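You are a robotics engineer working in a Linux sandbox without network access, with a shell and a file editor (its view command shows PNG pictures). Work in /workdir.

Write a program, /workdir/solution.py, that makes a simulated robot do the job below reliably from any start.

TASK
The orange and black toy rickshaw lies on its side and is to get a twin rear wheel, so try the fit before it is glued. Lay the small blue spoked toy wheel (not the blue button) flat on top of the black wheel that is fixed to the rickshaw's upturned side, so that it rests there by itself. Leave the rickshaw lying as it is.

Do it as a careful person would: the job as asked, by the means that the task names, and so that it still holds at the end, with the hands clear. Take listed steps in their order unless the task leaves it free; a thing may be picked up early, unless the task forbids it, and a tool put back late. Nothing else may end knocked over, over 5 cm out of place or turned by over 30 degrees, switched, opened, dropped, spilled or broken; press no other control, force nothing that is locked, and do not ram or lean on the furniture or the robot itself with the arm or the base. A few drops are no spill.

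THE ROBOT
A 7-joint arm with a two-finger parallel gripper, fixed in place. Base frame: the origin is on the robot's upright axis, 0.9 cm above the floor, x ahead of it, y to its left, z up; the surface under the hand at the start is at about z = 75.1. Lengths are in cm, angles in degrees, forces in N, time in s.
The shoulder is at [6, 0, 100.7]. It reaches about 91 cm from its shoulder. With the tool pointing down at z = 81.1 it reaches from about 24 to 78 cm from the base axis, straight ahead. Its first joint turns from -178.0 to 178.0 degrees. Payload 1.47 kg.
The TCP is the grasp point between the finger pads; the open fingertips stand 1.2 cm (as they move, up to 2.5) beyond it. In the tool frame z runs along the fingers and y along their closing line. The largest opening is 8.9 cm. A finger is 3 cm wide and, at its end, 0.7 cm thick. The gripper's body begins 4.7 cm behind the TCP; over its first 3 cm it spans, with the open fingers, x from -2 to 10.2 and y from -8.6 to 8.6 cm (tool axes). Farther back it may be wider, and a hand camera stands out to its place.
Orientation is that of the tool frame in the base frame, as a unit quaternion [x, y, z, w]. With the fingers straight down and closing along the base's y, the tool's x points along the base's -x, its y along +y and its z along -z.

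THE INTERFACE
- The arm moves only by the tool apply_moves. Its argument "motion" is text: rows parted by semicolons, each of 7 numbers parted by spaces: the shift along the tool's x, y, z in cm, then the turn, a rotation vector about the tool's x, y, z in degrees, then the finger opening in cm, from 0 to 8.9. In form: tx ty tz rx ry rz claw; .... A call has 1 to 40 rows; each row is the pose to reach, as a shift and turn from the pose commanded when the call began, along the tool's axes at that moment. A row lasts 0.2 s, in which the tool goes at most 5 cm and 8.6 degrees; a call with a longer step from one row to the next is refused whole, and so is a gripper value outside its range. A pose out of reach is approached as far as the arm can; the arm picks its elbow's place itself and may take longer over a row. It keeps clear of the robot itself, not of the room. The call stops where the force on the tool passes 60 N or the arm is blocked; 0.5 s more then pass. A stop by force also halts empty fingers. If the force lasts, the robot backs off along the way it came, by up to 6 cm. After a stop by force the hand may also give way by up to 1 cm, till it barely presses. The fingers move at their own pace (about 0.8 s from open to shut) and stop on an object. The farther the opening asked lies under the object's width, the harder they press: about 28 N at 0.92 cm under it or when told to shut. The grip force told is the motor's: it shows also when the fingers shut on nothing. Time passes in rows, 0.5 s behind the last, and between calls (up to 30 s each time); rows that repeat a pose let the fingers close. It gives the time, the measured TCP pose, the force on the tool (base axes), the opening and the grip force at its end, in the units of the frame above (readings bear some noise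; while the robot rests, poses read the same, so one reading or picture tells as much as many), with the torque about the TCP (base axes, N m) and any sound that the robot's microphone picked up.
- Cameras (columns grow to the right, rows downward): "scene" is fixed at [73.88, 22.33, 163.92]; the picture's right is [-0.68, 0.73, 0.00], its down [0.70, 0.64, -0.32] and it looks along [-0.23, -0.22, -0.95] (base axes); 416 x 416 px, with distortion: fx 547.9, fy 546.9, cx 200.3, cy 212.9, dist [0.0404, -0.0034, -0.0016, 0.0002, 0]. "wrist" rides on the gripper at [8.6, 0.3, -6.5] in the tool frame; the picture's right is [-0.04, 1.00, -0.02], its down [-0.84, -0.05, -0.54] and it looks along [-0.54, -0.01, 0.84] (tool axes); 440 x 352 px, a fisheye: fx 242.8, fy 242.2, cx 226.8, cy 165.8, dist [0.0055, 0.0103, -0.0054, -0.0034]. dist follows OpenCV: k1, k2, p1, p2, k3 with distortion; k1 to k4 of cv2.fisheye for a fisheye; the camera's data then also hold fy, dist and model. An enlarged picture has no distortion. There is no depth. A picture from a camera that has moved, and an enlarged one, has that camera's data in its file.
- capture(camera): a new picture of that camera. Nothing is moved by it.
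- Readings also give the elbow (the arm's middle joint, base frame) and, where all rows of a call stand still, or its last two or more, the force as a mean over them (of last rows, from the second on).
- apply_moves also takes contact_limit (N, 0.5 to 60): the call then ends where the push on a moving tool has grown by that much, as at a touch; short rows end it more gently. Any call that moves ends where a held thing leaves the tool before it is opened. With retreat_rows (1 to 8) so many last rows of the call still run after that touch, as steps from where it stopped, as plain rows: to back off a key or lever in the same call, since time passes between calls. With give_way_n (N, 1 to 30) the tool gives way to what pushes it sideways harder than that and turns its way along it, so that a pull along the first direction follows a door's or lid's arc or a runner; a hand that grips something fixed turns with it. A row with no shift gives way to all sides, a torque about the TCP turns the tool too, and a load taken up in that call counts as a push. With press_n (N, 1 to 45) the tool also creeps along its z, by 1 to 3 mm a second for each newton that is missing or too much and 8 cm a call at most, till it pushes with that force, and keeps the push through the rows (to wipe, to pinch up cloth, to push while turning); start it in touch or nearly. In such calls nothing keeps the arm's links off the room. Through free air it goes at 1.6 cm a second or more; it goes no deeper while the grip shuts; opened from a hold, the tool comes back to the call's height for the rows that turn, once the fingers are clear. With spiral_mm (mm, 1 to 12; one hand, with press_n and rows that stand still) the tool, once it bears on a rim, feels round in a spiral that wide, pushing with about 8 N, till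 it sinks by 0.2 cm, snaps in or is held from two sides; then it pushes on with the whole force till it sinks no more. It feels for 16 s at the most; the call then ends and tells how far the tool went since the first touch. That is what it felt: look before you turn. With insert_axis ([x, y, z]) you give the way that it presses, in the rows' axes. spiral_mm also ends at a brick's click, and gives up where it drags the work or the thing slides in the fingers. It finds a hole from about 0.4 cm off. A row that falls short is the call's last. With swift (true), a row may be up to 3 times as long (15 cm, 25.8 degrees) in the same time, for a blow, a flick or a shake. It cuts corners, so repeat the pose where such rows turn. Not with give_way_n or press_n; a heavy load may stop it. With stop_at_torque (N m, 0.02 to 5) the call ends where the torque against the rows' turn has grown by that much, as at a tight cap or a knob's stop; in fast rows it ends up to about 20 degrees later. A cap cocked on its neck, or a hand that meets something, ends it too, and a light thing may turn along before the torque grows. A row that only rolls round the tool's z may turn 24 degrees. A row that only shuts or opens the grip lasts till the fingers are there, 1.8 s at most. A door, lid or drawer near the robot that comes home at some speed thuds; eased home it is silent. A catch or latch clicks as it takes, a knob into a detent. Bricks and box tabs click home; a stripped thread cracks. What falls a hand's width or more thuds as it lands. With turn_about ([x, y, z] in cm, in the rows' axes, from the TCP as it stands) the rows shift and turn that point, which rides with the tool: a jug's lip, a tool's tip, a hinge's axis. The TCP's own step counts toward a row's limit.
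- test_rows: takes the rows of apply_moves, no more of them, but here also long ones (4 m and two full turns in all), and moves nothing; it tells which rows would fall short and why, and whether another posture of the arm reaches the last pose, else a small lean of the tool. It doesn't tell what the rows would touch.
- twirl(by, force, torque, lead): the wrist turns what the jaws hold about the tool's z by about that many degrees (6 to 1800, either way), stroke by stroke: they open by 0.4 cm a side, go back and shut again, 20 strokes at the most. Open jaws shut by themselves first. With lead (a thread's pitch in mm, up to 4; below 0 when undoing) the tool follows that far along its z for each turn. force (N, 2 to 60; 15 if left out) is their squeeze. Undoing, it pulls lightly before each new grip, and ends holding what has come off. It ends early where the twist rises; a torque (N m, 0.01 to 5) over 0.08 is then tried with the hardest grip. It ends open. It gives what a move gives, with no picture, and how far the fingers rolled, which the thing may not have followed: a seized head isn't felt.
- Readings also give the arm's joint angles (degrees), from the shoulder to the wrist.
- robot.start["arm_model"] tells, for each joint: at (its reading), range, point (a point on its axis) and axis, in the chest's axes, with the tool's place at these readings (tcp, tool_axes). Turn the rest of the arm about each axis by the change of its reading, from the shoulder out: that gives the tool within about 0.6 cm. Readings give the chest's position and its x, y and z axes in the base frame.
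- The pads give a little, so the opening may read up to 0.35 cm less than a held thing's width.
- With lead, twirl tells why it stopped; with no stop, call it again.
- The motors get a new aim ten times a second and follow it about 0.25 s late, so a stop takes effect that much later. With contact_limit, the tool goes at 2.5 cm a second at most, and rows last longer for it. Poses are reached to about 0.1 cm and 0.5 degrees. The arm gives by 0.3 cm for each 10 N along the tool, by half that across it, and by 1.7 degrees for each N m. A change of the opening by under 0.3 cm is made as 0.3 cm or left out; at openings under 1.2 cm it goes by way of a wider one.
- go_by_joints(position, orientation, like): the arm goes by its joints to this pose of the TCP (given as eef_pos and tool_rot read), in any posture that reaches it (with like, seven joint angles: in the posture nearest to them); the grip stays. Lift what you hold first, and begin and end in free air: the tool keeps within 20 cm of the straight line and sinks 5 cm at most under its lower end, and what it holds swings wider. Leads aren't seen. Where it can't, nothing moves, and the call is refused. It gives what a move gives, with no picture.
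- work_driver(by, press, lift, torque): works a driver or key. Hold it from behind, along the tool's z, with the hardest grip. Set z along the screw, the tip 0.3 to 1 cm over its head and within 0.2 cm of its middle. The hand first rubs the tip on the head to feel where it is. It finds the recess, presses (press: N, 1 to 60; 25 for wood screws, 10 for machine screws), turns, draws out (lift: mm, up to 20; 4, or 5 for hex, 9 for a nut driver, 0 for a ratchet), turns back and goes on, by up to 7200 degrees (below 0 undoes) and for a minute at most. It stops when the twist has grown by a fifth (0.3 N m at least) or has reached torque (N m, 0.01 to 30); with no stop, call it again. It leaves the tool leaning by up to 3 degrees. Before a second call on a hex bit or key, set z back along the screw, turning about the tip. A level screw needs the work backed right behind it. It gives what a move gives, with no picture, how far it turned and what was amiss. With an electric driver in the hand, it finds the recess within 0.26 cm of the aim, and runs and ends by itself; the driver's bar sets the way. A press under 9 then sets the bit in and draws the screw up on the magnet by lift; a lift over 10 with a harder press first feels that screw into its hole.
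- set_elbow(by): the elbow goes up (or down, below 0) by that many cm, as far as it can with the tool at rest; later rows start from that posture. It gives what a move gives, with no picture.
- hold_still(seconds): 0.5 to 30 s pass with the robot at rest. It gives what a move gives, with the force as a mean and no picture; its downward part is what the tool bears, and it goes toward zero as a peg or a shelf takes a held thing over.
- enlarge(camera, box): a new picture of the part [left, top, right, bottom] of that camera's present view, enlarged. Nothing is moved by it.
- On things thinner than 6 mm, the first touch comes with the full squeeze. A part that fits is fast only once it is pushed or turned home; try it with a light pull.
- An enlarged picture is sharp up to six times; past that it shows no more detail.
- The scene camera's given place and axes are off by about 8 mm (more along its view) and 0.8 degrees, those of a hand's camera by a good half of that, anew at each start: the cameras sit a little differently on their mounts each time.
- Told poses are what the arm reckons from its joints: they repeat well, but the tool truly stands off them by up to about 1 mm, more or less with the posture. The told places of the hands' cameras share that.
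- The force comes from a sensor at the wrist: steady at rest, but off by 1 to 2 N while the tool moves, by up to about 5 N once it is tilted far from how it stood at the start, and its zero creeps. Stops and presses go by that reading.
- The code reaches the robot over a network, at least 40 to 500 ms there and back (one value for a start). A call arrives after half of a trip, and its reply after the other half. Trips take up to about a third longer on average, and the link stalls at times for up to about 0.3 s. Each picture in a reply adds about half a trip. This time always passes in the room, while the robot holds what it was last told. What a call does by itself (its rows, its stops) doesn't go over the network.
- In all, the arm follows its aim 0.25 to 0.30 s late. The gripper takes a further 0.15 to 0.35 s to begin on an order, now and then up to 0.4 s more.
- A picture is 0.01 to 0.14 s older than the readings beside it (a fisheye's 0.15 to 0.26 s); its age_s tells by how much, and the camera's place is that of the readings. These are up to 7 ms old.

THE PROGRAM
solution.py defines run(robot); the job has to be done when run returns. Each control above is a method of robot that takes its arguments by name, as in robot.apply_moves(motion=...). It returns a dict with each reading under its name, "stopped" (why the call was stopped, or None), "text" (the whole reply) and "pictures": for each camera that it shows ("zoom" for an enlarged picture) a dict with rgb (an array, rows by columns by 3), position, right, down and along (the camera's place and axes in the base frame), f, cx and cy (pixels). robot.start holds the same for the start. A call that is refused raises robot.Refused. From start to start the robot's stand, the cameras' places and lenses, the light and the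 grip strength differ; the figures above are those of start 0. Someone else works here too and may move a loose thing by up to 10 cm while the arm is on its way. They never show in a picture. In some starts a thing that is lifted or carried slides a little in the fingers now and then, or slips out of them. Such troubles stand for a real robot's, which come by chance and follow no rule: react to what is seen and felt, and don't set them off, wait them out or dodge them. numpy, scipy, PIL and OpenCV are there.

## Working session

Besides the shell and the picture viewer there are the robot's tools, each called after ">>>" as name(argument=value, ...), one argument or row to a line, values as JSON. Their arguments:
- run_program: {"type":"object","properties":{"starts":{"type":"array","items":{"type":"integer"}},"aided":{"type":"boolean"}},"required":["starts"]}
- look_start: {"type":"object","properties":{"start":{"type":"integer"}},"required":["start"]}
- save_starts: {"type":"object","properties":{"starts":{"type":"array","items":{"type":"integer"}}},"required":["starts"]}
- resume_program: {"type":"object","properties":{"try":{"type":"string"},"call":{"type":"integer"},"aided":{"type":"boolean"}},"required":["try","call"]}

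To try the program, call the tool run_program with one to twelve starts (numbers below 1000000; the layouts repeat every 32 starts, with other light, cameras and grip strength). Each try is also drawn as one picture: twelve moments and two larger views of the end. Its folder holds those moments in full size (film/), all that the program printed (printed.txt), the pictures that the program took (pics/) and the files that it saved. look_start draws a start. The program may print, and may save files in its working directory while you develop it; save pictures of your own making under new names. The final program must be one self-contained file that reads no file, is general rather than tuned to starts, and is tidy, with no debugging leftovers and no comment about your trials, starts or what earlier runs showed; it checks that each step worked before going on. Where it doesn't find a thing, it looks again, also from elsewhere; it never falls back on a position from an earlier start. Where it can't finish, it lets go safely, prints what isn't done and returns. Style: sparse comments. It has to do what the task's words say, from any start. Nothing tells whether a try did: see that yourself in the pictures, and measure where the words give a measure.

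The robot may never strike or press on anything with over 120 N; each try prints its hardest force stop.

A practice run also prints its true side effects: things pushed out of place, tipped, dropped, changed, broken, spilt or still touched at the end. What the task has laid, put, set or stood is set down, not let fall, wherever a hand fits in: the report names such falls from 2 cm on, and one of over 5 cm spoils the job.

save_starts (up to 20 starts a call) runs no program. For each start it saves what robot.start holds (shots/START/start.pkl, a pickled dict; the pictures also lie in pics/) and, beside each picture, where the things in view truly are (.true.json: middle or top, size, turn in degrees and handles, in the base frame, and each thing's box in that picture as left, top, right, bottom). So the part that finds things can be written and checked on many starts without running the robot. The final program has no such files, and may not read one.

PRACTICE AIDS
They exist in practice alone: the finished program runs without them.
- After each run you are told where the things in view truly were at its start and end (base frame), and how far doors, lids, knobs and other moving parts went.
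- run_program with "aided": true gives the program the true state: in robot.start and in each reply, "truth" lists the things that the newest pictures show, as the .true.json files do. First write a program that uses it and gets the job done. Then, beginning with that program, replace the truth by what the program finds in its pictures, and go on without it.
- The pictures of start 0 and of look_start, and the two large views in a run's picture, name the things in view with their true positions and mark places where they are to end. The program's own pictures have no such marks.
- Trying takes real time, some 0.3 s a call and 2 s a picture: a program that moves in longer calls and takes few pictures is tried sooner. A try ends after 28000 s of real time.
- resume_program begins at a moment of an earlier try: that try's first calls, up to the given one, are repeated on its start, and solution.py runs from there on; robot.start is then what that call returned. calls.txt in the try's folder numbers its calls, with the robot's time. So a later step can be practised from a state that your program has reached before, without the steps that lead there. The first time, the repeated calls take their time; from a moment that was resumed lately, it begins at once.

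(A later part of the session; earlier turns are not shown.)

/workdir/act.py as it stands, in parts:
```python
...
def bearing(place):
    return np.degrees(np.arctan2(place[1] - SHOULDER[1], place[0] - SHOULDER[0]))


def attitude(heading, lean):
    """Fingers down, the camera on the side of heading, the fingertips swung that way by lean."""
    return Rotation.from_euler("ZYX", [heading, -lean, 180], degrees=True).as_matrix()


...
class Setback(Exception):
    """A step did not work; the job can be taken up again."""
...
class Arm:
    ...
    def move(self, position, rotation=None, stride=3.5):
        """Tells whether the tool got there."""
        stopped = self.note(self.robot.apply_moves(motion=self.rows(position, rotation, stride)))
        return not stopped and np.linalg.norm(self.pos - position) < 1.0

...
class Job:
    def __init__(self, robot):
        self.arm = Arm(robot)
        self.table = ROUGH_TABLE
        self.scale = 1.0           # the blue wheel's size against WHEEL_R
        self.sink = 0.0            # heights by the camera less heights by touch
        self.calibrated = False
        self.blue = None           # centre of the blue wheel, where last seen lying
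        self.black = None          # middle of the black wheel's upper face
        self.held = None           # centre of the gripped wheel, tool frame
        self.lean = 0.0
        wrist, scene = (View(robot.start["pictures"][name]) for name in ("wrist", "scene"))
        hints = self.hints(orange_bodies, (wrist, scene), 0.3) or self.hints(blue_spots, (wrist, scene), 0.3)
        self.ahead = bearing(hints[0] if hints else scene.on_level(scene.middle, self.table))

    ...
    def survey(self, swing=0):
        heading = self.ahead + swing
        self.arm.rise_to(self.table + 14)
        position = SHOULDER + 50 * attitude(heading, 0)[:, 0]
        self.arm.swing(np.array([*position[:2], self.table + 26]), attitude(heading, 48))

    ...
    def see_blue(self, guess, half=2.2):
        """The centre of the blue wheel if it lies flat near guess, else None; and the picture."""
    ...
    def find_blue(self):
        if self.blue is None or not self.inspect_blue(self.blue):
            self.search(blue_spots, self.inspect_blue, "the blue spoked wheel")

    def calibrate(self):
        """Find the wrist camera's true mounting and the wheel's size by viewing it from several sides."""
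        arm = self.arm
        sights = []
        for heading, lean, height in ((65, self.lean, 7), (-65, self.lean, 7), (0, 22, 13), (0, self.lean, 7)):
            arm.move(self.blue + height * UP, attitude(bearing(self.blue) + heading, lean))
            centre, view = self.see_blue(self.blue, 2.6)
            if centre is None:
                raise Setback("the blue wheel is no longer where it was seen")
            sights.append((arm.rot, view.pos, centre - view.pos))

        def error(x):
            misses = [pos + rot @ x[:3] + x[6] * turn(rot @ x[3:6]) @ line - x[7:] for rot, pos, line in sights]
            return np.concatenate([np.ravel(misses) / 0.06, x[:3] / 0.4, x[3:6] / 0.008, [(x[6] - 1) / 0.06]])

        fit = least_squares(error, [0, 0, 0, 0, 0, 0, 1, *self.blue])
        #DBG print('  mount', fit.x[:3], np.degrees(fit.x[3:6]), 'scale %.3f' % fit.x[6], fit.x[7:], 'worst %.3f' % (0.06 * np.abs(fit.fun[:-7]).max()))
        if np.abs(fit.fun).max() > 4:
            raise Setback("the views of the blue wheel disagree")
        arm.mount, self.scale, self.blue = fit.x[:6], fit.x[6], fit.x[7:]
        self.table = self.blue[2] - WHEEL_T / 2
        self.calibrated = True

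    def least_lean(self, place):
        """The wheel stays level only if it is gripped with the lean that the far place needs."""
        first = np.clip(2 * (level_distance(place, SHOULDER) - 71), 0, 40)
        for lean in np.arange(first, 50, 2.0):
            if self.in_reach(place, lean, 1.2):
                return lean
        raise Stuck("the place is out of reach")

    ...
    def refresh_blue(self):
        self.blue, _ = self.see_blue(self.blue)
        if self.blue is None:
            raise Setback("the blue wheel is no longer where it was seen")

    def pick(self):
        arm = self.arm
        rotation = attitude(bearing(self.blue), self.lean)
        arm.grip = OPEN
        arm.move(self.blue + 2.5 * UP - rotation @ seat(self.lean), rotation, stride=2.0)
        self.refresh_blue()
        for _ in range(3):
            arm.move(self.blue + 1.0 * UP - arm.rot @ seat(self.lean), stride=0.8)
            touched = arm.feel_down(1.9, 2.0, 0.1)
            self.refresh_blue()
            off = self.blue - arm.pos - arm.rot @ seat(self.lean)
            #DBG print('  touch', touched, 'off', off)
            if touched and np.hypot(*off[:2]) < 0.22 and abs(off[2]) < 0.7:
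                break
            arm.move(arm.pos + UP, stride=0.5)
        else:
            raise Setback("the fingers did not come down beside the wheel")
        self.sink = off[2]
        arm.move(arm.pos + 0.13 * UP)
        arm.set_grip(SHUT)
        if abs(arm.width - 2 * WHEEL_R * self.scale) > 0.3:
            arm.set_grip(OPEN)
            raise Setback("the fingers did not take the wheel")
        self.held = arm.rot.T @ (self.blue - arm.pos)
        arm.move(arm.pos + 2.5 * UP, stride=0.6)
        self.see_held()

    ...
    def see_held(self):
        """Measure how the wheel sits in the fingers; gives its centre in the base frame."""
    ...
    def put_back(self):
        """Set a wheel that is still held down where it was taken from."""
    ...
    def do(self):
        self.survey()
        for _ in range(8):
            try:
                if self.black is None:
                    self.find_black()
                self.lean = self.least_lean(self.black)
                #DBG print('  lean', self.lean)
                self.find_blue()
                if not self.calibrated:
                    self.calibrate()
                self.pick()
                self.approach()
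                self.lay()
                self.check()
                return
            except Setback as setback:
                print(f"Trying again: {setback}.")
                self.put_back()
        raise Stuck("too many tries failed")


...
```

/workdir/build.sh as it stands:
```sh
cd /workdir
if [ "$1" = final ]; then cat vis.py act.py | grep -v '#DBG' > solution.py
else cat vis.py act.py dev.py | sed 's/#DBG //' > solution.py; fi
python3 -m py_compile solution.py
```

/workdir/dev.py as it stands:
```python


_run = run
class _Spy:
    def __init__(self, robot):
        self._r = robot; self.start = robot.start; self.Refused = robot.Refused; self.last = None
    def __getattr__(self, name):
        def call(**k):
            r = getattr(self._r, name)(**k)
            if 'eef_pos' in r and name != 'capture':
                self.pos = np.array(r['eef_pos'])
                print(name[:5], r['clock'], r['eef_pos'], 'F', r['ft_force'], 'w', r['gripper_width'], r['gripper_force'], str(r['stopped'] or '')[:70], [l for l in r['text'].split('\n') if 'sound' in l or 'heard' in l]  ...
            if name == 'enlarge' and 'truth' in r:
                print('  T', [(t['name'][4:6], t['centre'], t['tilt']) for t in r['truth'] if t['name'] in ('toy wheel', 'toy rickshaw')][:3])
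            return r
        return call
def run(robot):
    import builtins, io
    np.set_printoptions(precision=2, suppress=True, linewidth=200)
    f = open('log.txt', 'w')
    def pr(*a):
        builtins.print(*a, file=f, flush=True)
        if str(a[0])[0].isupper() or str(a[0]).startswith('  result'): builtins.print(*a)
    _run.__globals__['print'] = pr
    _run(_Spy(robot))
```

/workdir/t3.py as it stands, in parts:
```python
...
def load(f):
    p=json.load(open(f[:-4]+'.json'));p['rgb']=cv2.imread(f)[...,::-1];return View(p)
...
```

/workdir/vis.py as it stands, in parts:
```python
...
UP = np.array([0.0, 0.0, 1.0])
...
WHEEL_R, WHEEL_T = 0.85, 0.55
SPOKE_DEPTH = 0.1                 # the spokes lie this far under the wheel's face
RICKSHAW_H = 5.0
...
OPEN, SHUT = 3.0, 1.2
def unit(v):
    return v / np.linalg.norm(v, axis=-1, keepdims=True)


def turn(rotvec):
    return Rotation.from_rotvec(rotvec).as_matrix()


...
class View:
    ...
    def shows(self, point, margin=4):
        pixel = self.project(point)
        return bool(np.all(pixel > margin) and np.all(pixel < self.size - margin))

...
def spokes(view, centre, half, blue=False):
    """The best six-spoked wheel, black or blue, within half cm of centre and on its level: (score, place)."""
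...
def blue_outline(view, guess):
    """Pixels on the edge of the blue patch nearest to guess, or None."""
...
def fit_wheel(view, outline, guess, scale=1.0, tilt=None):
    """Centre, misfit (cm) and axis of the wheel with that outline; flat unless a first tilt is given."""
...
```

```bash
cd /workdir; d=$(ls -d runs/* | tail -1); cut -c1-110 $d/log.txt | grep -v '^appl' | tail -n +11
```

```text
  blue [51.52  8.83 75.33] tool [ 1.05 -0.22 13.96] misfit 0.002 axis [-0.03  0.26  0.96]
  blue spokes 0.90
  T [('wh', [51.8, 8.9, 75.4], 0), ('wh', [82.0, 10.0, 79.9], 2), ('wh', [75.3, 0.7, 75.4], 0)]
  blue [51.74  8.71 75.27] tool [-1.85  0.2   6.79] misfit 0.002 axis [0.01 0.02 1.  ]
  T [('wh', [51.8, 8.9, 75.4], 0), ('wh', [82.0, 10.0, 79.9], 2), ('wh', [75.3, 0.7, 75.4], 0)]
  blue [51.65  9.09 75.32] tool [-1.88 -0.24  6.76] misfit 0.003 axis [ 0.02 -0.02  1.  ]
  T [('wh', [51.8, 8.9, 75.4], 0), ('wh', [82.0, 10.0, 79.9], 2), ('wh', [75.3, 0.7, 75.4], 0)]
  blue [51.55  8.82 75.13] tool [-4.87 -0.01 12.29] misfit 0.005 axis [-0.21 -0.02  0.98]
  T [('wh', [51.8, 8.9, 75.4], 0), ('wh', [82.0, 10.0, 79.9], 2), ('wh', [75.3, 0.7, 75.4], 0)]
  blue [51.57  8.87 75.29] tool [-1.85 -0.04  6.74] misfit 0.003 axis [ 0.03 -0.01  1.  ]
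  mount [0.01 0.01 0.11] [0.1  0.15 0.06] scale 0.979 [51.78  8.92 75.5 ] worst 0.025
  T [('wh', [51.8, 8.9, 75.4], 0), ('wh', [82.0, 10.0, 79.9], 2), ('wh', [75.3, 0.7, 75.4], 0)]
  blue [51.81  8.91 75.43] tool [-1.51  0.01  4.9 ] misfit 0.003 axis [ 0.03 -0.01  1.  ]
  T [('wh', [51.8, 8.9, 75.4], 0), ('wh', [82.0, 10.0, 79.9], 2), ('wh', [75.3, 0.7, 75.4], 0)]
  blue [51.83  8.94 75.38] tool [-0.94  0.    2.4 ] misfit 0.005 axis [0.04 0.   1.  ]
  touch True off [-0.   -0.    0.03]
  T [('wh', [51.8, 8.9, 77.9], 0), ('wh', [82.0, 10.0, 79.9], 2), ('wh', [75.3, 0.7, 75.4], 0)]
  blue [51.85  8.92 77.92] tool [-0.94  0.04  2.47] misfit 0.005 axis [0.05 0.01 1.  ]
  T [('wh', [74.5, 12.6, 81.8], 0), ('wh', [82.0, 10.0, 79.9], 2), ('ri', [85.1, 12.7, 77.6], 90)]
  spokes 0.90 [81.82 10.02 79.54]
  T [('wh', [75.0, 9.0, 81.9], 0), ('wh', [82.0, 10.0, 79.9], 2), ('wh', [76.3, 2.4, 75.4], 0)]
  spokes 0.92 [81.8   9.96 79.54]
  T [('wh', [75.3, 5.6, 81.8], 0), ('wh', [82.0, 10.0, 79.9], 2), ('wh', [76.3, 2.4, 75.4], 0)]
  spokes 0.92 [81.82  9.93 79.54]
  black [81.81  9.98 79.46] miss 0.014
  T [('wh', [81.8, 10.0, 81.2], 0), ('wh', [82.0, 10.0, 79.9], 2), ('ri', [85.1, 12.7, 77.6], 90)]
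  blue [81.85  9.98 81.25] tool [-0.91  0.04  2.44] misfit 0.013 axis [ 0.09 -0.01  1.  ]
  T [('wh', [81.8, 10.0, 80.4], 0), ('wh', [82.0, 10.0, 79.9], 0), ('ri', [85.1, 12.7, 77.6], 90)]
  blue [81.85 10.01 80.45] tool [-0.96  0.02  2.44] misfit 0.011 axis [ 0.1  -0.01  1.  ]
  T [('wh', [81.8, 10.0, 80.5], 0), ('wh', [82.0, 10.0, 80.0], 1), ('ri', [85.1, 12.7, 77.7], 90)]
  blue [81.87  9.97 80.53] tool [-0.94  0.06  2.46] misfit 0.011 axis [ 0.09 -0.03  1.  ]
  laid True off [-0.06  0.01 -0.8 ] push -0.6000000000000001
  T [('wh', [81.8, 10.0, 81.2], 0), ('wh', [81.9, 9.9, 79.9], 2), ('ri', [85.0, 12.6, 77.6], 90)]
  blue [81.89 10.   81.24] tool [-0.9   0.05  2.42] misfit 0.017 axis [ 0.12 -0.02  0.99]
  T [('wh', [81.8, 9.9, 80.4], 0), ('wh', [81.9, 9.9, 79.8], 0), ('ri', [85.0, 12.6, 77.7], 89)]
  blue [81.85  9.93 80.4 ] tool [-0.93  0.04  2.46] misfit 0.013 axis [ 0.1  -0.02  1.  ]
  T [('wh', [81.8, 9.9, 80.4], 0), ('wh', [81.9, 9.9, 79.9], 0), ('ri', [85.0, 12.6, 77.7], 90)]
  blue [81.85  9.93 80.46] tool [-0.92  0.03  2.45] misfit 0.012 axis [ 0.09 -0.02  1.  ]
  laid True off [-0.04  0.05 -0.72] push -1.1
  T [('wh', [81.8, 10.0, 81.1], 0), ('wh', [81.9, 9.8, 79.9], 2), ('ri', [84.9, 12.5, 77.6], 90)]
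  blue [81.88 10.01 81.2 ] tool [-0.95  0.02  2.44] misfit 0.013 axis [ 0.09 -0.01  1.  ]
  T [('wh', [81.8, 9.9, 80.4], 0), ('wh', [81.9, 9.9, 79.8], 0), ('ri', [85.0, 12.5, 77.6], 90)]
  blue [81.84  9.93 80.41] tool [-0.94  0.05  2.44] misfit 0.011 axis [ 0.1  -0.02  1.  ]
  T [('wh', [81.8, 9.9, 80.4], 0), ('wh', [81.8, 9.8, 79.9], 0), ('ri', [84.9, 12.5, 77.7], 90)]
  blue [81.83  9.9  80.44] tool [-0.95  0.05  2.45] misfit 0.012 axis [ 0.1  -0.03  0.99]
  laid True off [-0.02  0.08 -0.7 ] push -0.3999999999999999
Trying again: the wheel did not come to bear on the black wheel.
  lean 14.93110895741907
  T [('wh', [56.3, 14.9, 75.4], 0), ('wh', [81.8, 9.8, 79.9], 2), ('wh', [75.3, 0.7, 75.4], 0)]
  no blue outline
  T [('wh', [56.3, 14.9, 75.4], 0), ('wh', [81.8, 9.8, 79.9], 2), ('wh', [75.3, 0.7, 75.4], 0)]
  blue [56.13 14.89 75.7 ] tool [ 1.03  0.33 12.7 ] misfit 0.002 axis [ 0.04 -0.02  1.  ]
  blue spokes 0.91
  T [('wh', [56.3, 14.9, 75.4], 0), ('wh', [81.8, 9.8, 79.9], 2), ('wh', [76.3, 2.5, 75.4], 0)]
  blue [56.31 14.93 75.47] tool [-1.47 -0.08  5.16] misfit 0.003 axis [ 0.03 -0.01  1.  ]
  T [('wh', [56.3, 14.9, 75.4], 0), ('wh', [81.8, 9.8, 79.9], 2), ('wh', [76.3, 2.5, 75.4], 0)]
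  blue [56.31 14.95 75.38] tool [-0.91  0.01  2.41] misfit 0.006 axis [0.06 0.   1.  ]
  touch True off [ 0.02 -0.01  0.02]
  T [('wh', [56.3, 14.9, 77.9], 0), ('wh', [81.8, 9.8, 79.9], 2), ('wh', [76.3, 2.5, 75.4], 0)]
  blue [56.34 14.93 77.95] tool [-0.9   0.03  2.49] misfit 0.005 axis [0.04 0.01 1.  ]
  T [('wh', [74.4, 12.5, 81.6], 0), ('wh', [81.8, 9.8, 79.9], 2), ('ri', [84.8, 12.5, 77.6], 90)]
  spokes 0.90 [81.53  9.79 79.36]
  T [('wh', [74.9, 9.1, 81.7], 0), ('wh', [81.8, 9.8, 79.9], 2), ('wh', [76.3, 2.5, 75.4], 0)]
  spokes 0.91 [81.53  9.82 79.36]
  T [('wh', [75.4, 5.6, 81.6], 0), ('wh', [81.8, 9.8, 79.9], 2), ('wh', [76.3, 2.5, 75.4], 0)]
  spokes 0.90 [81.54  9.85 79.36]
  black [81.54  9.82 79.57] miss 0.011
  T [('wh', [81.4, 9.8, 81.4], 0), ('wh', [81.8, 9.8, 79.9], 2), ('ri', [84.8, 12.5, 77.6], 90)]
  blue [81.51  9.77 81.42] tool [-0.88  0.05  2.44] misfit 0.011 axis [ 0.1  -0.01  1.  ]
  T [('wh', [81.5, 9.9, 80.4], 1), ('wh', [81.8, 9.9, 79.9], 1), ('ri', [84.9, 12.5, 77.7], 90)]
  blue [81.59  9.85 80.45] tool [-0.88  0.03  2.45] misfit 0.012 axis [ 0.09 -0.    1.  ]
  T [('wh', [81.5, 9.9, 80.4], 1), ('wh', [81.7, 9.9, 79.9], 1), ('ri', [84.9, 12.5, 77.7], 90)]
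  blue [81.58  9.85 80.49] tool [-0.87  0.03  2.42] misfit 0.011 axis [ 0.09 -0.02  1.  ]
  laid True off [-0.04 -0.03 -0.64] push 0.0
  T [('wh', [81.5, 9.9, 81.1], 1), ('wh', [81.8, 9.8, 79.9], 2), ('ri', [84.8, 12.4, 77.6], 90)]
  blue [81.58  9.86 81.23] tool [-0.87  0.02  2.42] misfit 0.011 axis [ 0.1 -0.   1. ]
  T [('wh', [81.5, 9.9, 80.4], 1), ('wh', [81.7, 9.8, 79.9], 1), ('ri', [84.8, 12.5, 77.7], 90)]
  blue [81.59  9.85 80.49] tool [-0.86  0.03  2.46] misfit 0.013 axis [ 0.09 -0.01  1.  ]
  T [('wh', [81.5, 9.9, 80.5], 1), ('wh', [81.7, 9.8, 79.9], 1), ('ri', [84.8, 12.4, 77.7], 90)]
  blue [81.57  9.84 80.55] tool [-0.85  0.02  2.44] misfit 0.012 axis [ 0.1  -0.02  1.  ]
  laid True off [-0.03 -0.03 -0.7 ] push -0.10000000000000009
  T [('wh', [81.5, 9.8, 81.2], 1), ('wh', [81.7, 9.7, 79.9], 2), ('ri', [84.8, 12.3, 77.6], 90)]
  blue [81.55  9.79 81.27] tool [-0.9   0.03  2.43] misfit 0.014 axis [ 0.12 -0.01  0.99]
  T [('wh', [81.5, 9.8, 80.4], 1), ('wh', [81.7, 9.7, 79.8], 1), ('ri', [84.8, 12.3, 77.7], 89)]
  blue [81.59  9.79 80.41] tool [-0.89  0.01  2.47] misfit 0.011 axis [ 0.09 -0.01  1.  ]
  T [('wh', [81.5, 9.8, 80.5], 1), ('wh', [81.7, 9.7, 79.9], 1), ('ri', [84.8, 12.3, 77.7], 90)]
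  blue [81.59  9.79 80.52] tool [-0.89  0.03  2.45] misfit 0.010 axis [ 0.09 -0.02  1.  ]
  laid True off [-0.06  0.02 -0.67] push -0.5999999999999999
Trying again: the wheel did not come to bear on the black wheel.
  lean 14.344969453408424
  T [('wh', [56.3, 14.9, 75.4], 0), ('wh', [81.6, 9.7, 79.9], 2), ('wh', [75.3, 0.7, 75.4], 0)]
  blue [56.16 14.87 75.66] tool [ 0.85  0.27 12.58] misfit 0.002 axis [ 0.05 -0.01  1.  ]
  blue spokes 0.90
  T [('wh', [56.3, 14.9, 75.4], 0), ('wh', [81.6, 9.7, 79.9], 2), ('wh', [76.3, 2.5, 75.4], 0)]
  blue [56.33 14.9  75.53] tool [-1.4   0.02  4.97] misfit 0.003 axis [ 0.03 -0.02  1.  ]
  T [('wh', [56.3, 14.9, 75.4], 0), ('wh', [81.6, 9.7, 79.9], 2), ('wh', [76.3, 2.5, 75.4], 0)]
  blue [56.34 14.93 75.39] tool [-0.92 -0.    2.41] misfit 0.006 axis [ 0.05 -0.    1.  ]
  touch True off [-0.01  0.    0.01]
  T [('wh', [56.3, 14.9, 77.9], 0), ('wh', [81.6, 9.7, 79.9], 2), ('wh', [76.3, 2.5, 75.4], 0)]
  blue [56.35 14.92 77.93] tool [-0.89  0.03  2.46] misfit 0.005 axis [0.05 0.   1.  ]
Trying again: the wheel has left the fingers.
  lean 14.344969453408424
  T [('wh', [60.3, 15.9, 75.4], 0), ('wh', [81.6, 9.7, 79.9], 2), ('wh', [76.3, 2.5, 75.4], 0)]
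  blue [60.18 15.88 75.73] tool [ 0.15  0.4  12.38] misfit 0.002 axis [-0.01  0.    1.  ]
  blue spokes 0.90
  T [('wh', [60.3, 15.9, 75.4], 0), ('wh', [81.6, 9.7, 79.9], 2), ('wh', [76.3, 2.5, 75.4], 0)]
  blue [60.31 15.9  75.51] tool [-1.5   0.05  5.09] misfit 0.004 axis [ 0.03 -0.02  1.  ]
  T [('wh', [60.3, 15.9, 75.4], 0), ('wh', [81.6, 9.7, 79.9], 2), ('wh', [76.3, 2.5, 75.4], 0)]
  blue [60.31 15.91 75.41] tool [-0.85  0.    2.38] misfit 0.006 axis [0.07 0.01 1.  ]
  touch True off [0.05 0.01 0.06]
  T [('wh', [60.3, 15.9, 77.9], 0), ('wh', [81.6, 9.7, 79.9], 2), ('wh', [76.3, 2.5, 75.4], 0)]
  blue [60.34 15.92 77.96] tool [-0.83  0.04  2.5 ] misfit 0.007 axis [ 0.05 -0.    1.  ]
  T [('wh', [74.0, 12.5, 81.7], 1), ('wh', [81.6, 9.7, 79.9], 2), ('ri', [84.8, 12.2, 77.6], 90)]
  spokes 0.90 [81.36  9.67 79.47]
  T [('wh', [74.6, 8.9, 81.7], 1), ('wh', [81.6, 9.7, 79.9], 2), ('wh', [76.3, 2.5, 75.4], 0)]
  spokes 0.91 [81.39  9.61 79.47]
  T [('wh', [75.1, 5.4, 81.7], 1), ('wh', [81.6, 9.7, 79.9], 2), ('wh', [76.3, 2.5, 75.4], 0)]
  spokes 0.90 [81.39  9.64 79.47]
  black [81.38  9.64 79.51] miss 0.029
  T [('wh', [81.3, 9.7, 81.3], 1), ('wh', [81.6, 9.7, 79.9], 2), ('ri', [84.8, 12.2, 77.6], 90)]
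  blue [81.32  9.68 81.29] tool [-0.86  0.02  2.51] misfit 0.009 axis [ 0.08 -0.01  1.  ]
  T [('wh', [81.3, 9.6, 80.4], 1), ('wh', [81.6, 9.7, 79.9], 1), ('ri', [84.8, 12.3, 77.7], 90)]
  blue [81.39  9.6  80.4 ] tool [-0.84  0.03  2.52] misfit 0.009 axis [ 0.06 -0.02  1.  ]
  T [('wh', [81.3, 9.6, 80.4], 1), ('wh', [81.6, 9.7, 79.9], 0), ('ri', [84.8, 12.3, 77.7], 90)]
  blue [81.37  9.59 80.43] tool [-0.85  0.02  2.51] misfit 0.009 axis [ 0.07 -0.02  1.  ]
  laid True off [ 0.    0.04 -0.65] push -0.10000000000000009
  T [('wh', [81.3, 9.6, 81.2], 1), ('wh', [81.6, 9.6, 79.9], 2), ('ri', [84.8, 12.2, 77.6], 90)]
  blue [81.37  9.63 81.19] tool [-0.86  0.02  2.53] misfit 0.010 axis [ 0.08 -0.01  1.  ]
  T [('wh', [81.3, 9.6, 80.4], 1), ('wh', [81.6, 9.7, 79.9], 1), ('ri', [84.8, 12.2, 77.7], 90)]
  blue [81.34  9.62 80.4 ] tool [-0.88  0.03  2.52] misfit 0.009 axis [ 0.06 -0.02  1.  ]
  T [('wh', [81.4, 9.7, 80.4], 1), ('wh', [81.6, 9.7, 79.9], 1), ('ri', [84.8, 12.2, 77.7], 90)]
  blue [81.4   9.64 80.47] tool [-0.86  0.04  2.49] misfit 0.009 axis [ 0.07 -0.02  1.  ]
  laid True off [-0.02 -0.   -0.69] push -0.40000000000000013
  T [('wh', [81.4, 9.7, 81.2], 1), ('wh', [81.5, 9.6, 79.9], 2), ('ri', [84.7, 12.1, 77.6], 90)]
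  blue [81.48  9.69 81.19] tool [-0.88 -0.01  2.52] misfit 0.011 axis [ 0.08 -0.01  1.  ]
  T [('wh', [81.3, 9.6, 80.4], 1), ('wh', [81.5, 9.6, 79.8], 1), ('ri', [84.7, 12.1, 77.7], 89)]
  blue [81.4   9.59 80.38] tool [-0.86  0.03  2.51] misfit 0.012 axis [ 0.09 -0.03  1.  ]
  T [('wh', [81.3, 9.6, 80.4], 1), ('wh', [81.5, 9.6, 79.9], 1), ('ri', [84.7, 12.1, 77.7], 89)]
  blue [81.38  9.59 80.4 ] tool [-0.86  0.04  2.52] misfit 0.009 axis [ 0.07 -0.02  1.  ]
  laid True off [-0.    0.05 -0.62] push -0.19999999999999996
Trying again: the wheel did not come to bear on the black wheel.
  lean 11.983505411595218
  T [('wh', [60.3, 15.9, 75.4], 0), ('wh', [81.4, 9.5, 79.9], 2), ('wh', [76.3, 2.5, 75.4], 0)]
  blue [60.17 15.9  75.67] tool [ 0.47  0.13 12.43] misfit 0.002 axis [ 0.05 -0.01  1.  ]
  blue spokes 0.93
  T [('wh', [60.3, 15.9, 75.4], 0), ('wh', [81.4, 9.5, 79.9], 2), ('wh', [76.3, 2.5, 75.4], 0)]
  blue [60.39 15.96 75.52] tool [-1.18  0.05  5.08] misfit 0.003 axis [ 0.03 -0.01  1.  ]
  T [('wh', [60.3, 15.9, 75.4], 0), ('wh', [81.4, 9.5, 79.9], 2), ('wh', [76.3, 2.5, 75.4], 0)]
  blue [60.36 15.94 75.42] tool [-0.85 -0.01  2.37] misfit 0.008 axis [0.07 0.01 1.  ]
  touch True off [-0.06 -0.01  0.05]
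  T [('wh', [60.3, 15.9, 77.9], 0), ('wh', [81.4, 9.5, 79.9], 2), ('wh', [76.3, 2.5, 75.4], 0)]
  blue [60.33 15.92 77.92] tool [-0.86  0.03  2.46] misfit 0.006 axis [0.04 0.01 1.  ]
  T [('wh', [73.9, 12.1, 81.7], 0), ('wh', [81.4, 9.5, 79.9], 2), ('ri', [84.7, 12.0, 77.6], 90)]
  spokes 0.87 [81.16  9.52 79.41]
  T [('wh', [74.4, 8.8, 81.7], 0), ('wh', [81.4, 9.5, 79.9], 2), ('wh', [76.3, 2.5, 75.4], 0)]
  spokes 0.90 [81.16  9.54 79.41]
  T [('wh', [74.8, 5.2, 81.7], 0), ('wh', [81.4, 9.5, 79.9], 2), ('wh', [76.3, 2.5, 75.4], 0)]
  spokes 0.89 [81.18  9.54 79.41]
  black [81.17  9.54 79.54] miss 0.016
  T [('wh', [81.1, 9.6, 81.2], 0), ('wh', [81.4, 9.5, 79.9], 2), ('ri', [84.7, 12.0, 77.6], 90)]
  blue [81.21  9.56 81.3 ] tool [-0.83  0.06  2.42] misfit 0.010 axis [0.09 0.   1.  ]
  T [('wh', [81.1, 9.5, 80.4], 0), ('wh', [81.4, 9.6, 79.9], 1), ('ri', [84.7, 12.0, 77.6], 90)]
  blue [81.14  9.5  80.46] tool [-0.85  0.04  2.44] misfit 0.007 axis [0.07 0.   1.  ]
  T [('wh', [81.1, 9.5, 80.4], 0), ('wh', [81.4, 9.5, 79.9], 1), ('ri', [84.7, 12.0, 77.7], 90)]
  blue [81.13  9.49 80.48] tool [-0.83  0.03  2.44] misfit 0.008 axis [0.07 0.   1.  ]
  laid True off [ 0.04  0.05 -0.67] push -0.40000000000000013
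  T [('wh', [81.1, 9.6, 81.1], 0), ('wh', [81.4, 9.5, 79.9], 2), ('ri', [84.6, 12.0, 77.6], 90)]
  blue [81.19  9.56 81.18] tool [-0.83  0.03  2.44] misfit 0.009 axis [ 0.11 -0.    0.99]
  T [('wh', [81.1, 9.5, 80.4], 0), ('wh', [81.4, 9.5, 79.9], 1), ('ri', [84.7, 12.0, 77.7], 90)]
  blue [81.13  9.49 80.46] tool [-0.85  0.06  2.44] misfit 0.011 axis [ 0.07 -0.    1.  ]
  T [('wh', [81.0, 9.5, 80.5], 0), ('wh', [81.4, 9.5, 79.9], 1), ('ri', [84.7, 12.0, 77.7], 90)]
  blue [81.12  9.49 80.52] tool [-0.83  0.07  2.42] misfit 0.007 axis [0.06 0.   1.  ]
  laid True off [ 0.05  0.05 -0.71] push -0.10000000000000009
  T [('wh', [81.1, 9.5, 81.2], 0), ('wh', [81.4, 9.5, 79.9], 2), ('ri', [84.6, 11.9, 77.6], 90)]
  blue [81.2   9.51 81.24] tool [-0.83  0.04  2.44] misfit 0.007 axis [0.07 0.01 1.  ]
  T [('wh', [81.1, 9.6, 80.4], 0), ('wh', [81.3, 9.6, 79.9], 0), ('ri', [84.6, 12.0, 77.7], 90)]
  blue [81.17  9.56 80.41] tool [-0.82  0.05  2.44] misfit 0.010 axis [ 0.07 -0.01  1.  ]
  T [('wh', [81.1, 9.6, 80.4], 0), ('wh', [81.3, 9.6, 79.9], 0), ('ri', [84.6, 12.0, 77.7], 90)]
  blue [81.18  9.56 80.45] tool [-0.81  0.05  2.43] misfit 0.010 axis [ 0.07 -0.    1.  ]
  laid True off [-0.01 -0.02 -0.64] push -0.40000000000000013
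Trying again: the wheel did not come to bear on the black wheel.
  lean 13.543740410541801
  T [('wh', [60.3, 15.9, 75.4], 0), ('wh', [81.3, 9.5, 79.9], 2), ('wh', [76.4, 2.5, 75.4], 0)]
  blue [60.2  15.89 75.69] tool [ 0.48  0.23 12.51] misfit 0.002 axis [0.05 0.01 1.  ]
  blue spokes 0.93
  T [('wh', [60.3, 15.9, 75.4], 0), ('wh', [81.3, 9.5, 79.9], 2), ('wh', [76.4, 2.5, 75.4], 0)]
  blue [60.39 15.96 75.5 ] tool [-1.33 -0.03  4.97] misfit 0.003 axis [ 0.02 -0.01  1.  ]
  T [('wh', [60.3, 15.9, 75.4], 0), ('wh', [81.3, 9.5, 79.9], 2), ('wh', [76.4, 2.5, 75.4], 0)]
  blue [60.36 15.97 75.41] tool [-0.91 -0.    2.35] misfit 0.007 axis [ 0.06 -0.01  1.  ]
  touch True off [-0.04 -0.01  0.07]
  T [('wh', [60.3, 15.9, 77.9], 0), ('wh', [81.3, 9.5, 79.9], 2), ('wh', [76.4, 2.5, 75.4], 0)]
  blue [60.36 15.99 77.9 ] tool [-0.92  0.01  2.49] misfit 0.006 axis [0.04 0.01 1.  ]
Trying again: the wheel has left the fingers.
  lean 11.543740410541801
  T [('wh', [87.3, -3.7, 76.0], 90), ('wh', [81.3, 9.5, 79.9], 2), ('wh', [77.7, 0.9, 75.4], 0)]
  blue [86.32 -3.33 85.97] tool [2.66 1.19 2.08] misfit 0.302 axis [ 0.06 -0.12  0.99]
  T [('wh', [87.3, -3.7, 76.0], 90), ('wh', [81.3, 9.5, 79.9], 2), ('wh', [77.7, 0.9, 75.4], 0)]
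  blue [87.1  -3.96 38.11] tool [-25.43   0.8   40.85] misfit 0.153 axis [ 0.91  0.42 -0.02]
go_by 303.7 [55.56, 6.54, 101.27] F [0.2, 2.1, -0.9] w 1.23 0.1  
go_by 306.0 [42.85, 33.81, 101.22] F [0.1, 1.7, 0.0] w 1.23 0.0  
go_by 308.6 [50.39, -23.1, 101.23] F [0.4, 1.4, -1.6] w 1.23 0.1  
  T [('wh', [87.3, -3.7, 76.0], 90), ('wh', [81.3, 9.5, 79.9], 2)]
  blue [ 89.74 -10.38  83.73] tool [0.85 0.17 3.34] misfit 0.011 axis [-0.1  -0.32  0.94]
  T [('wh', [87.3, -3.7, 76.0], 90), ('wh', [81.3, 9.5, 79.9], 2), ('wh', [77.7, 0.9, 75.4], 0)]
  blue [ 89.68 -10.28  83.79] tool [0.68 0.21 3.44] misfit 0.016 axis [-0.15  0.03 -0.99]
go_by 319.5 [55.51, 6.48, 101.24] F [0.1, 1.5, -1.2] w 1.23 0.2  
go_by 321.6 [42.78, 33.78, 101.19] F [0.1, 1.6, -0.2] w 1.23 0.1  
go_by 324.1 [50.28, -23.17, 101.18] F [0.5, 1.3, -1.6] w 1.23 0.0  
  T [('wh', [87.3, -3.7, 76.0], 90), ('wh', [81.3, 9.5, 79.9], 2), ('wh', [77.7, 0.9, 75.4], 0)]
  blue [ 78.7  -11.66  71.45] tool [-6.85  1.11 13.42] misfit 0.108 axis [0.5  0.75 0.43]
  T [('wh', [87.3, -3.7, 76.0], 90), ('wh', [81.3, 9.5, 79.9], 2), ('wh', [75.4, 0.8, 75.4], 0)]
  blue [ 78.96 -12.49  84.18] tool [ 3.5  -0.56  4.61] misfit 0.033 axis [-0.22 -0.38  0.9 ]
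Not done: the blue wheel is not laid on the black wheel (the blue spoked wheel was not found).
```

```bash
cd /workdir; d=runs/009_start0; grep -n -m1 -A7 'did not come' $d/log.txt | cut -c1-170; grep -B4 'has left' $d/log.txt | grep -v '^  ' | cut -c1-200
cat > t5.py <<'E'
from t3 import *
import re,sys
d=sys.argv[1]
T=[eval(l[4:]) for l in open(d+'/log.txt') if l.startswith('  T')]
F=sorted(glob.glob(d+'/pics/*zoom.png'))
bl=[];bk=[]
for f,t in list(zip(F,T))[:40]:
    v=load(f);B=np.array(t[0][1]);K=np.array(t[1][1]) if len(t)>1 else None
    if v.shows(B,100):
        o=blue_outline(v,B)
        if o is not None: bl.append((v,fit_wheel(v,o,B)[0]-v.pos,B))
    elif K is not None and v.shows(K,50):
        s,p=spokes(v,K,1.5)
        if s>.6: bk.append((v,unit(p-v.pos),K))
def err(x,usef):
    out=[]
    for L,dz,sz in((bl,0,1),(bk,x[8],0)):
      for v,l,B in L:
        c=turn(x[3:6]).T@((B+[0,0,dz]-v.pos)@v.axes-x[:3]);m=l@v.axes
        out+=[*((c[:2]/c[2]*(1+x[6]*usef)-m[:2]/m[2])*c[2]),sz*0.3*(m[2]*x[7]*(1+x[6]*usef)-c[2])]
    return np.array(out)
np.set_printoptions(precision=3)
for usef in (0,1):
    r=least_squares(err,[0,0,0,0,0,0,0,1,0],args=(usef,));print(len(bl),len(bk),'t',r.x[:3],'w',np.degrees(r.x[3:6]),'f,scale,dz',r.x[6:],'rms',r.fun.std())
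E
python3 t5.py $d
```

```text
85:Trying again: the wheel did not come to bear on the black wheel.
86-apply 65.9 [81.99, 9.98, 85.31] F [0.0, 0.8, -0.4] w 1.71 16.8  
87-apply 69.4 [53.28, 9.17, 85.27] F [0.3, 0.6, -0.3] w 1.05 0.2 stopped in row 15: the held thing left the tool; the commanded pose is 
88-apply 71.7 [52.08, 9.03, 79.5] F [0.1, 0.7, -0.1] w 1.05 0.1  
89-apply 76.0 [52.09, 9.02, 77.98] F [0.1, 0.8, 0.3] w 1.05 0.0 stopped in row 19: the force on the tool changed by as much as was ask 
90-apply 78.0 [52.08, 9.02, 77.98] F [0.0, 0.8, -0.2] w 3.04 0.0  
91-apply 79.7 [52.08, 9.02, 80.96] F [0.0, 0.7, -0.2] w 3.04 0.1  
92-  lean 14.93110895741907
apply 155.9 [56.59, 15.03, 80.53] F [-0.1, 0.8, -0.1] w 1.71 16.5  
apply 157.8 [64.9, 13.28, 83.68] F [-0.1, 1.0, 0.0] w 0.8 0.1 stopped in row 6: the held thing left the tool; the commanded pose is  
Trying again: the wheel has left the fingers.
--
apply 291.8 [67.11, 13.98, 84.41] F [-0.1, 0.8, 0.0] w 1.71 16.7  
apply 293.6 [74.04, 12.12, 84.36] F [-0.4, 0.6, -0.1] w 0.91 0.1 stopped in row 6: the held thing left the tool; the commanded pose is  
Trying again: the wheel has left the fingers.
30 9 t [-0.009 -0.194 -0.351] w [-0.047 -0.029  0.148] f,scale,dz [ 2.913  1.015 -0.076] rms 0.027914810993966015
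30 9 t [-0.002 -0.228 -0.103] w [-0.173 -0.058  0.144] f,scale,dz [-0.02   1.018 -0.039] rms 0.026405717436746055
```

```bash
cd /workdir; python3 - <<'E'
s=open('vis.py').read()
s=s.replace("SPOKE_DEPTH = 0.1 ","SPOKE_DEPTH = 0.33")
open('vis.py','w').write(s)
s=open('act.py').read()
a=s.index('    def calibrate');b=s.index('    def least_lean')
s=s[:a]+'''    def add_sight(self, centre, view):
        """Keep a sighting of the blue wheel as the uncorrected camera gives it."""
        rot, mount = self.arm.rot, self.arm.mount
        line = turn(-rot @ mount[3:]) @ (centre - view.pos) / self.scale
        self.sights.append((rot, view.pos - rot @ mount[:3], line))

    def fit_mount(self, height=None):
        """Fit the camera's mounting and the wheel's place to the sightings, and to its felt height if known."""
        def error(x):
            parts = [x[:3] / 0.4, x[3:6] / 0.008, [(x[6] - 1) / 0.06, 0 if height is None else (x[9] - height) / 0.03]]
            for rot, pos, line in self.sights:
                line = x[6] * turn(rot @ x[3:6]) @ line
                miss = pos + rot @ x[:3] + line - x[7:]
                parts.append((miss - 0.85 * (miss @ unit(line)) * unit(line)) / 0.04)
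            return np.concatenate(parts)

        fit = least_squares(error, [0, 0, 0, 0, 0, 0, 1, *self.blue])
        #DBG print('  mount', fit.x[:3], np.degrees(fit.x[3:6]), 'scale %.3f' % fit.x[6], fit.x[7:], 'worst %.2f' % np.abs(fit.fun).max())
        if np.abs(fit.fun).max() > 5:
            raise Setback("the views of the blue wheel disagree")
        rot, pos, line = self.sights[-1]
        self.arm.mount, self.blue = fit.x[:6], fit.x[7:]
        self.scale = np.linalg.norm(self.blue - pos - rot @ fit.x[:3]) / np.linalg.norm(line)
        self.table = self.blue[2] - WHEEL_T / 2

    def calibrate(self):
        """View the blue wheel from several sides, which shows where the wrist camera truly sits."""
        self.sights = []
        for heading, lean, back in ((0, 20, 7), (65, self.lean, 0), (-65, self.lean, 0), (0, self.lean, -1)):
            level = attitude(bearing(self.blue) + heading, 0)
            self.arm.move(self.blue + 7 * UP - back * level[:, 0], attitude(bearing(self.blue) + heading, lean))
            self.refresh_blue()
        self.fit_mount()

'''+s[b:]
s=s.replace('''        self.blue, _ = self.see_blue(self.blue)
        if self.blue is None:
            raise Setback("the blue wheel is no longer where it was seen")
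''','''        self.blue, view = self.see_blue(self.blue)
        if self.blue is None:
            raise Setback("the blue wheel is no longer where it was seen")
        if not self.calibrated:
            self.add_sight(self.blue, view)
''')
s=s.replace("        self.sink = off[2]\n","""        if not self.calibrated:
            self.fit_mount(self.blue[2] - off[2])
            self.calibrated = True
""").replace("        self.sink = 0.0            # heights by the camera less heights by touch\n","        self.sights = []\n")
open('act.py','w').write(s)
E
sh build.sh; cat >> solution.py <<'E'

def do(self):
    global SHUT
    arm=self.arm
    self.survey(); self.find_blue(); self.calibrate(); home=self.blue.copy()
    for lean,shut in [(0,1.2),(15,1.2),(15,0.7),(0,0.7)]:
        self.lean=lean;SHUT=shut;n=0;out=[]
        while n<10:
            try:
                if self.held is None:
                    self.find_blue(); self.pick(); arm.move(arm.pos-1.7*UP); out.append('new')
                n+=1
                arm.move(home+[0,12*(-1)**n,.8]-arm.rot@self.held,stride=2.0)
                self.see_held(); out.append('%.2f,%.2f'%(self.held[0],self.held[2]))
            except Setback as e:
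                out.append('LOST' if self.held is None else 'TILT'); self.put_back()
        print('Test',lean,shut,*out)
        self.put_back()
Job.do=do
E
```

```text
(no output)
```

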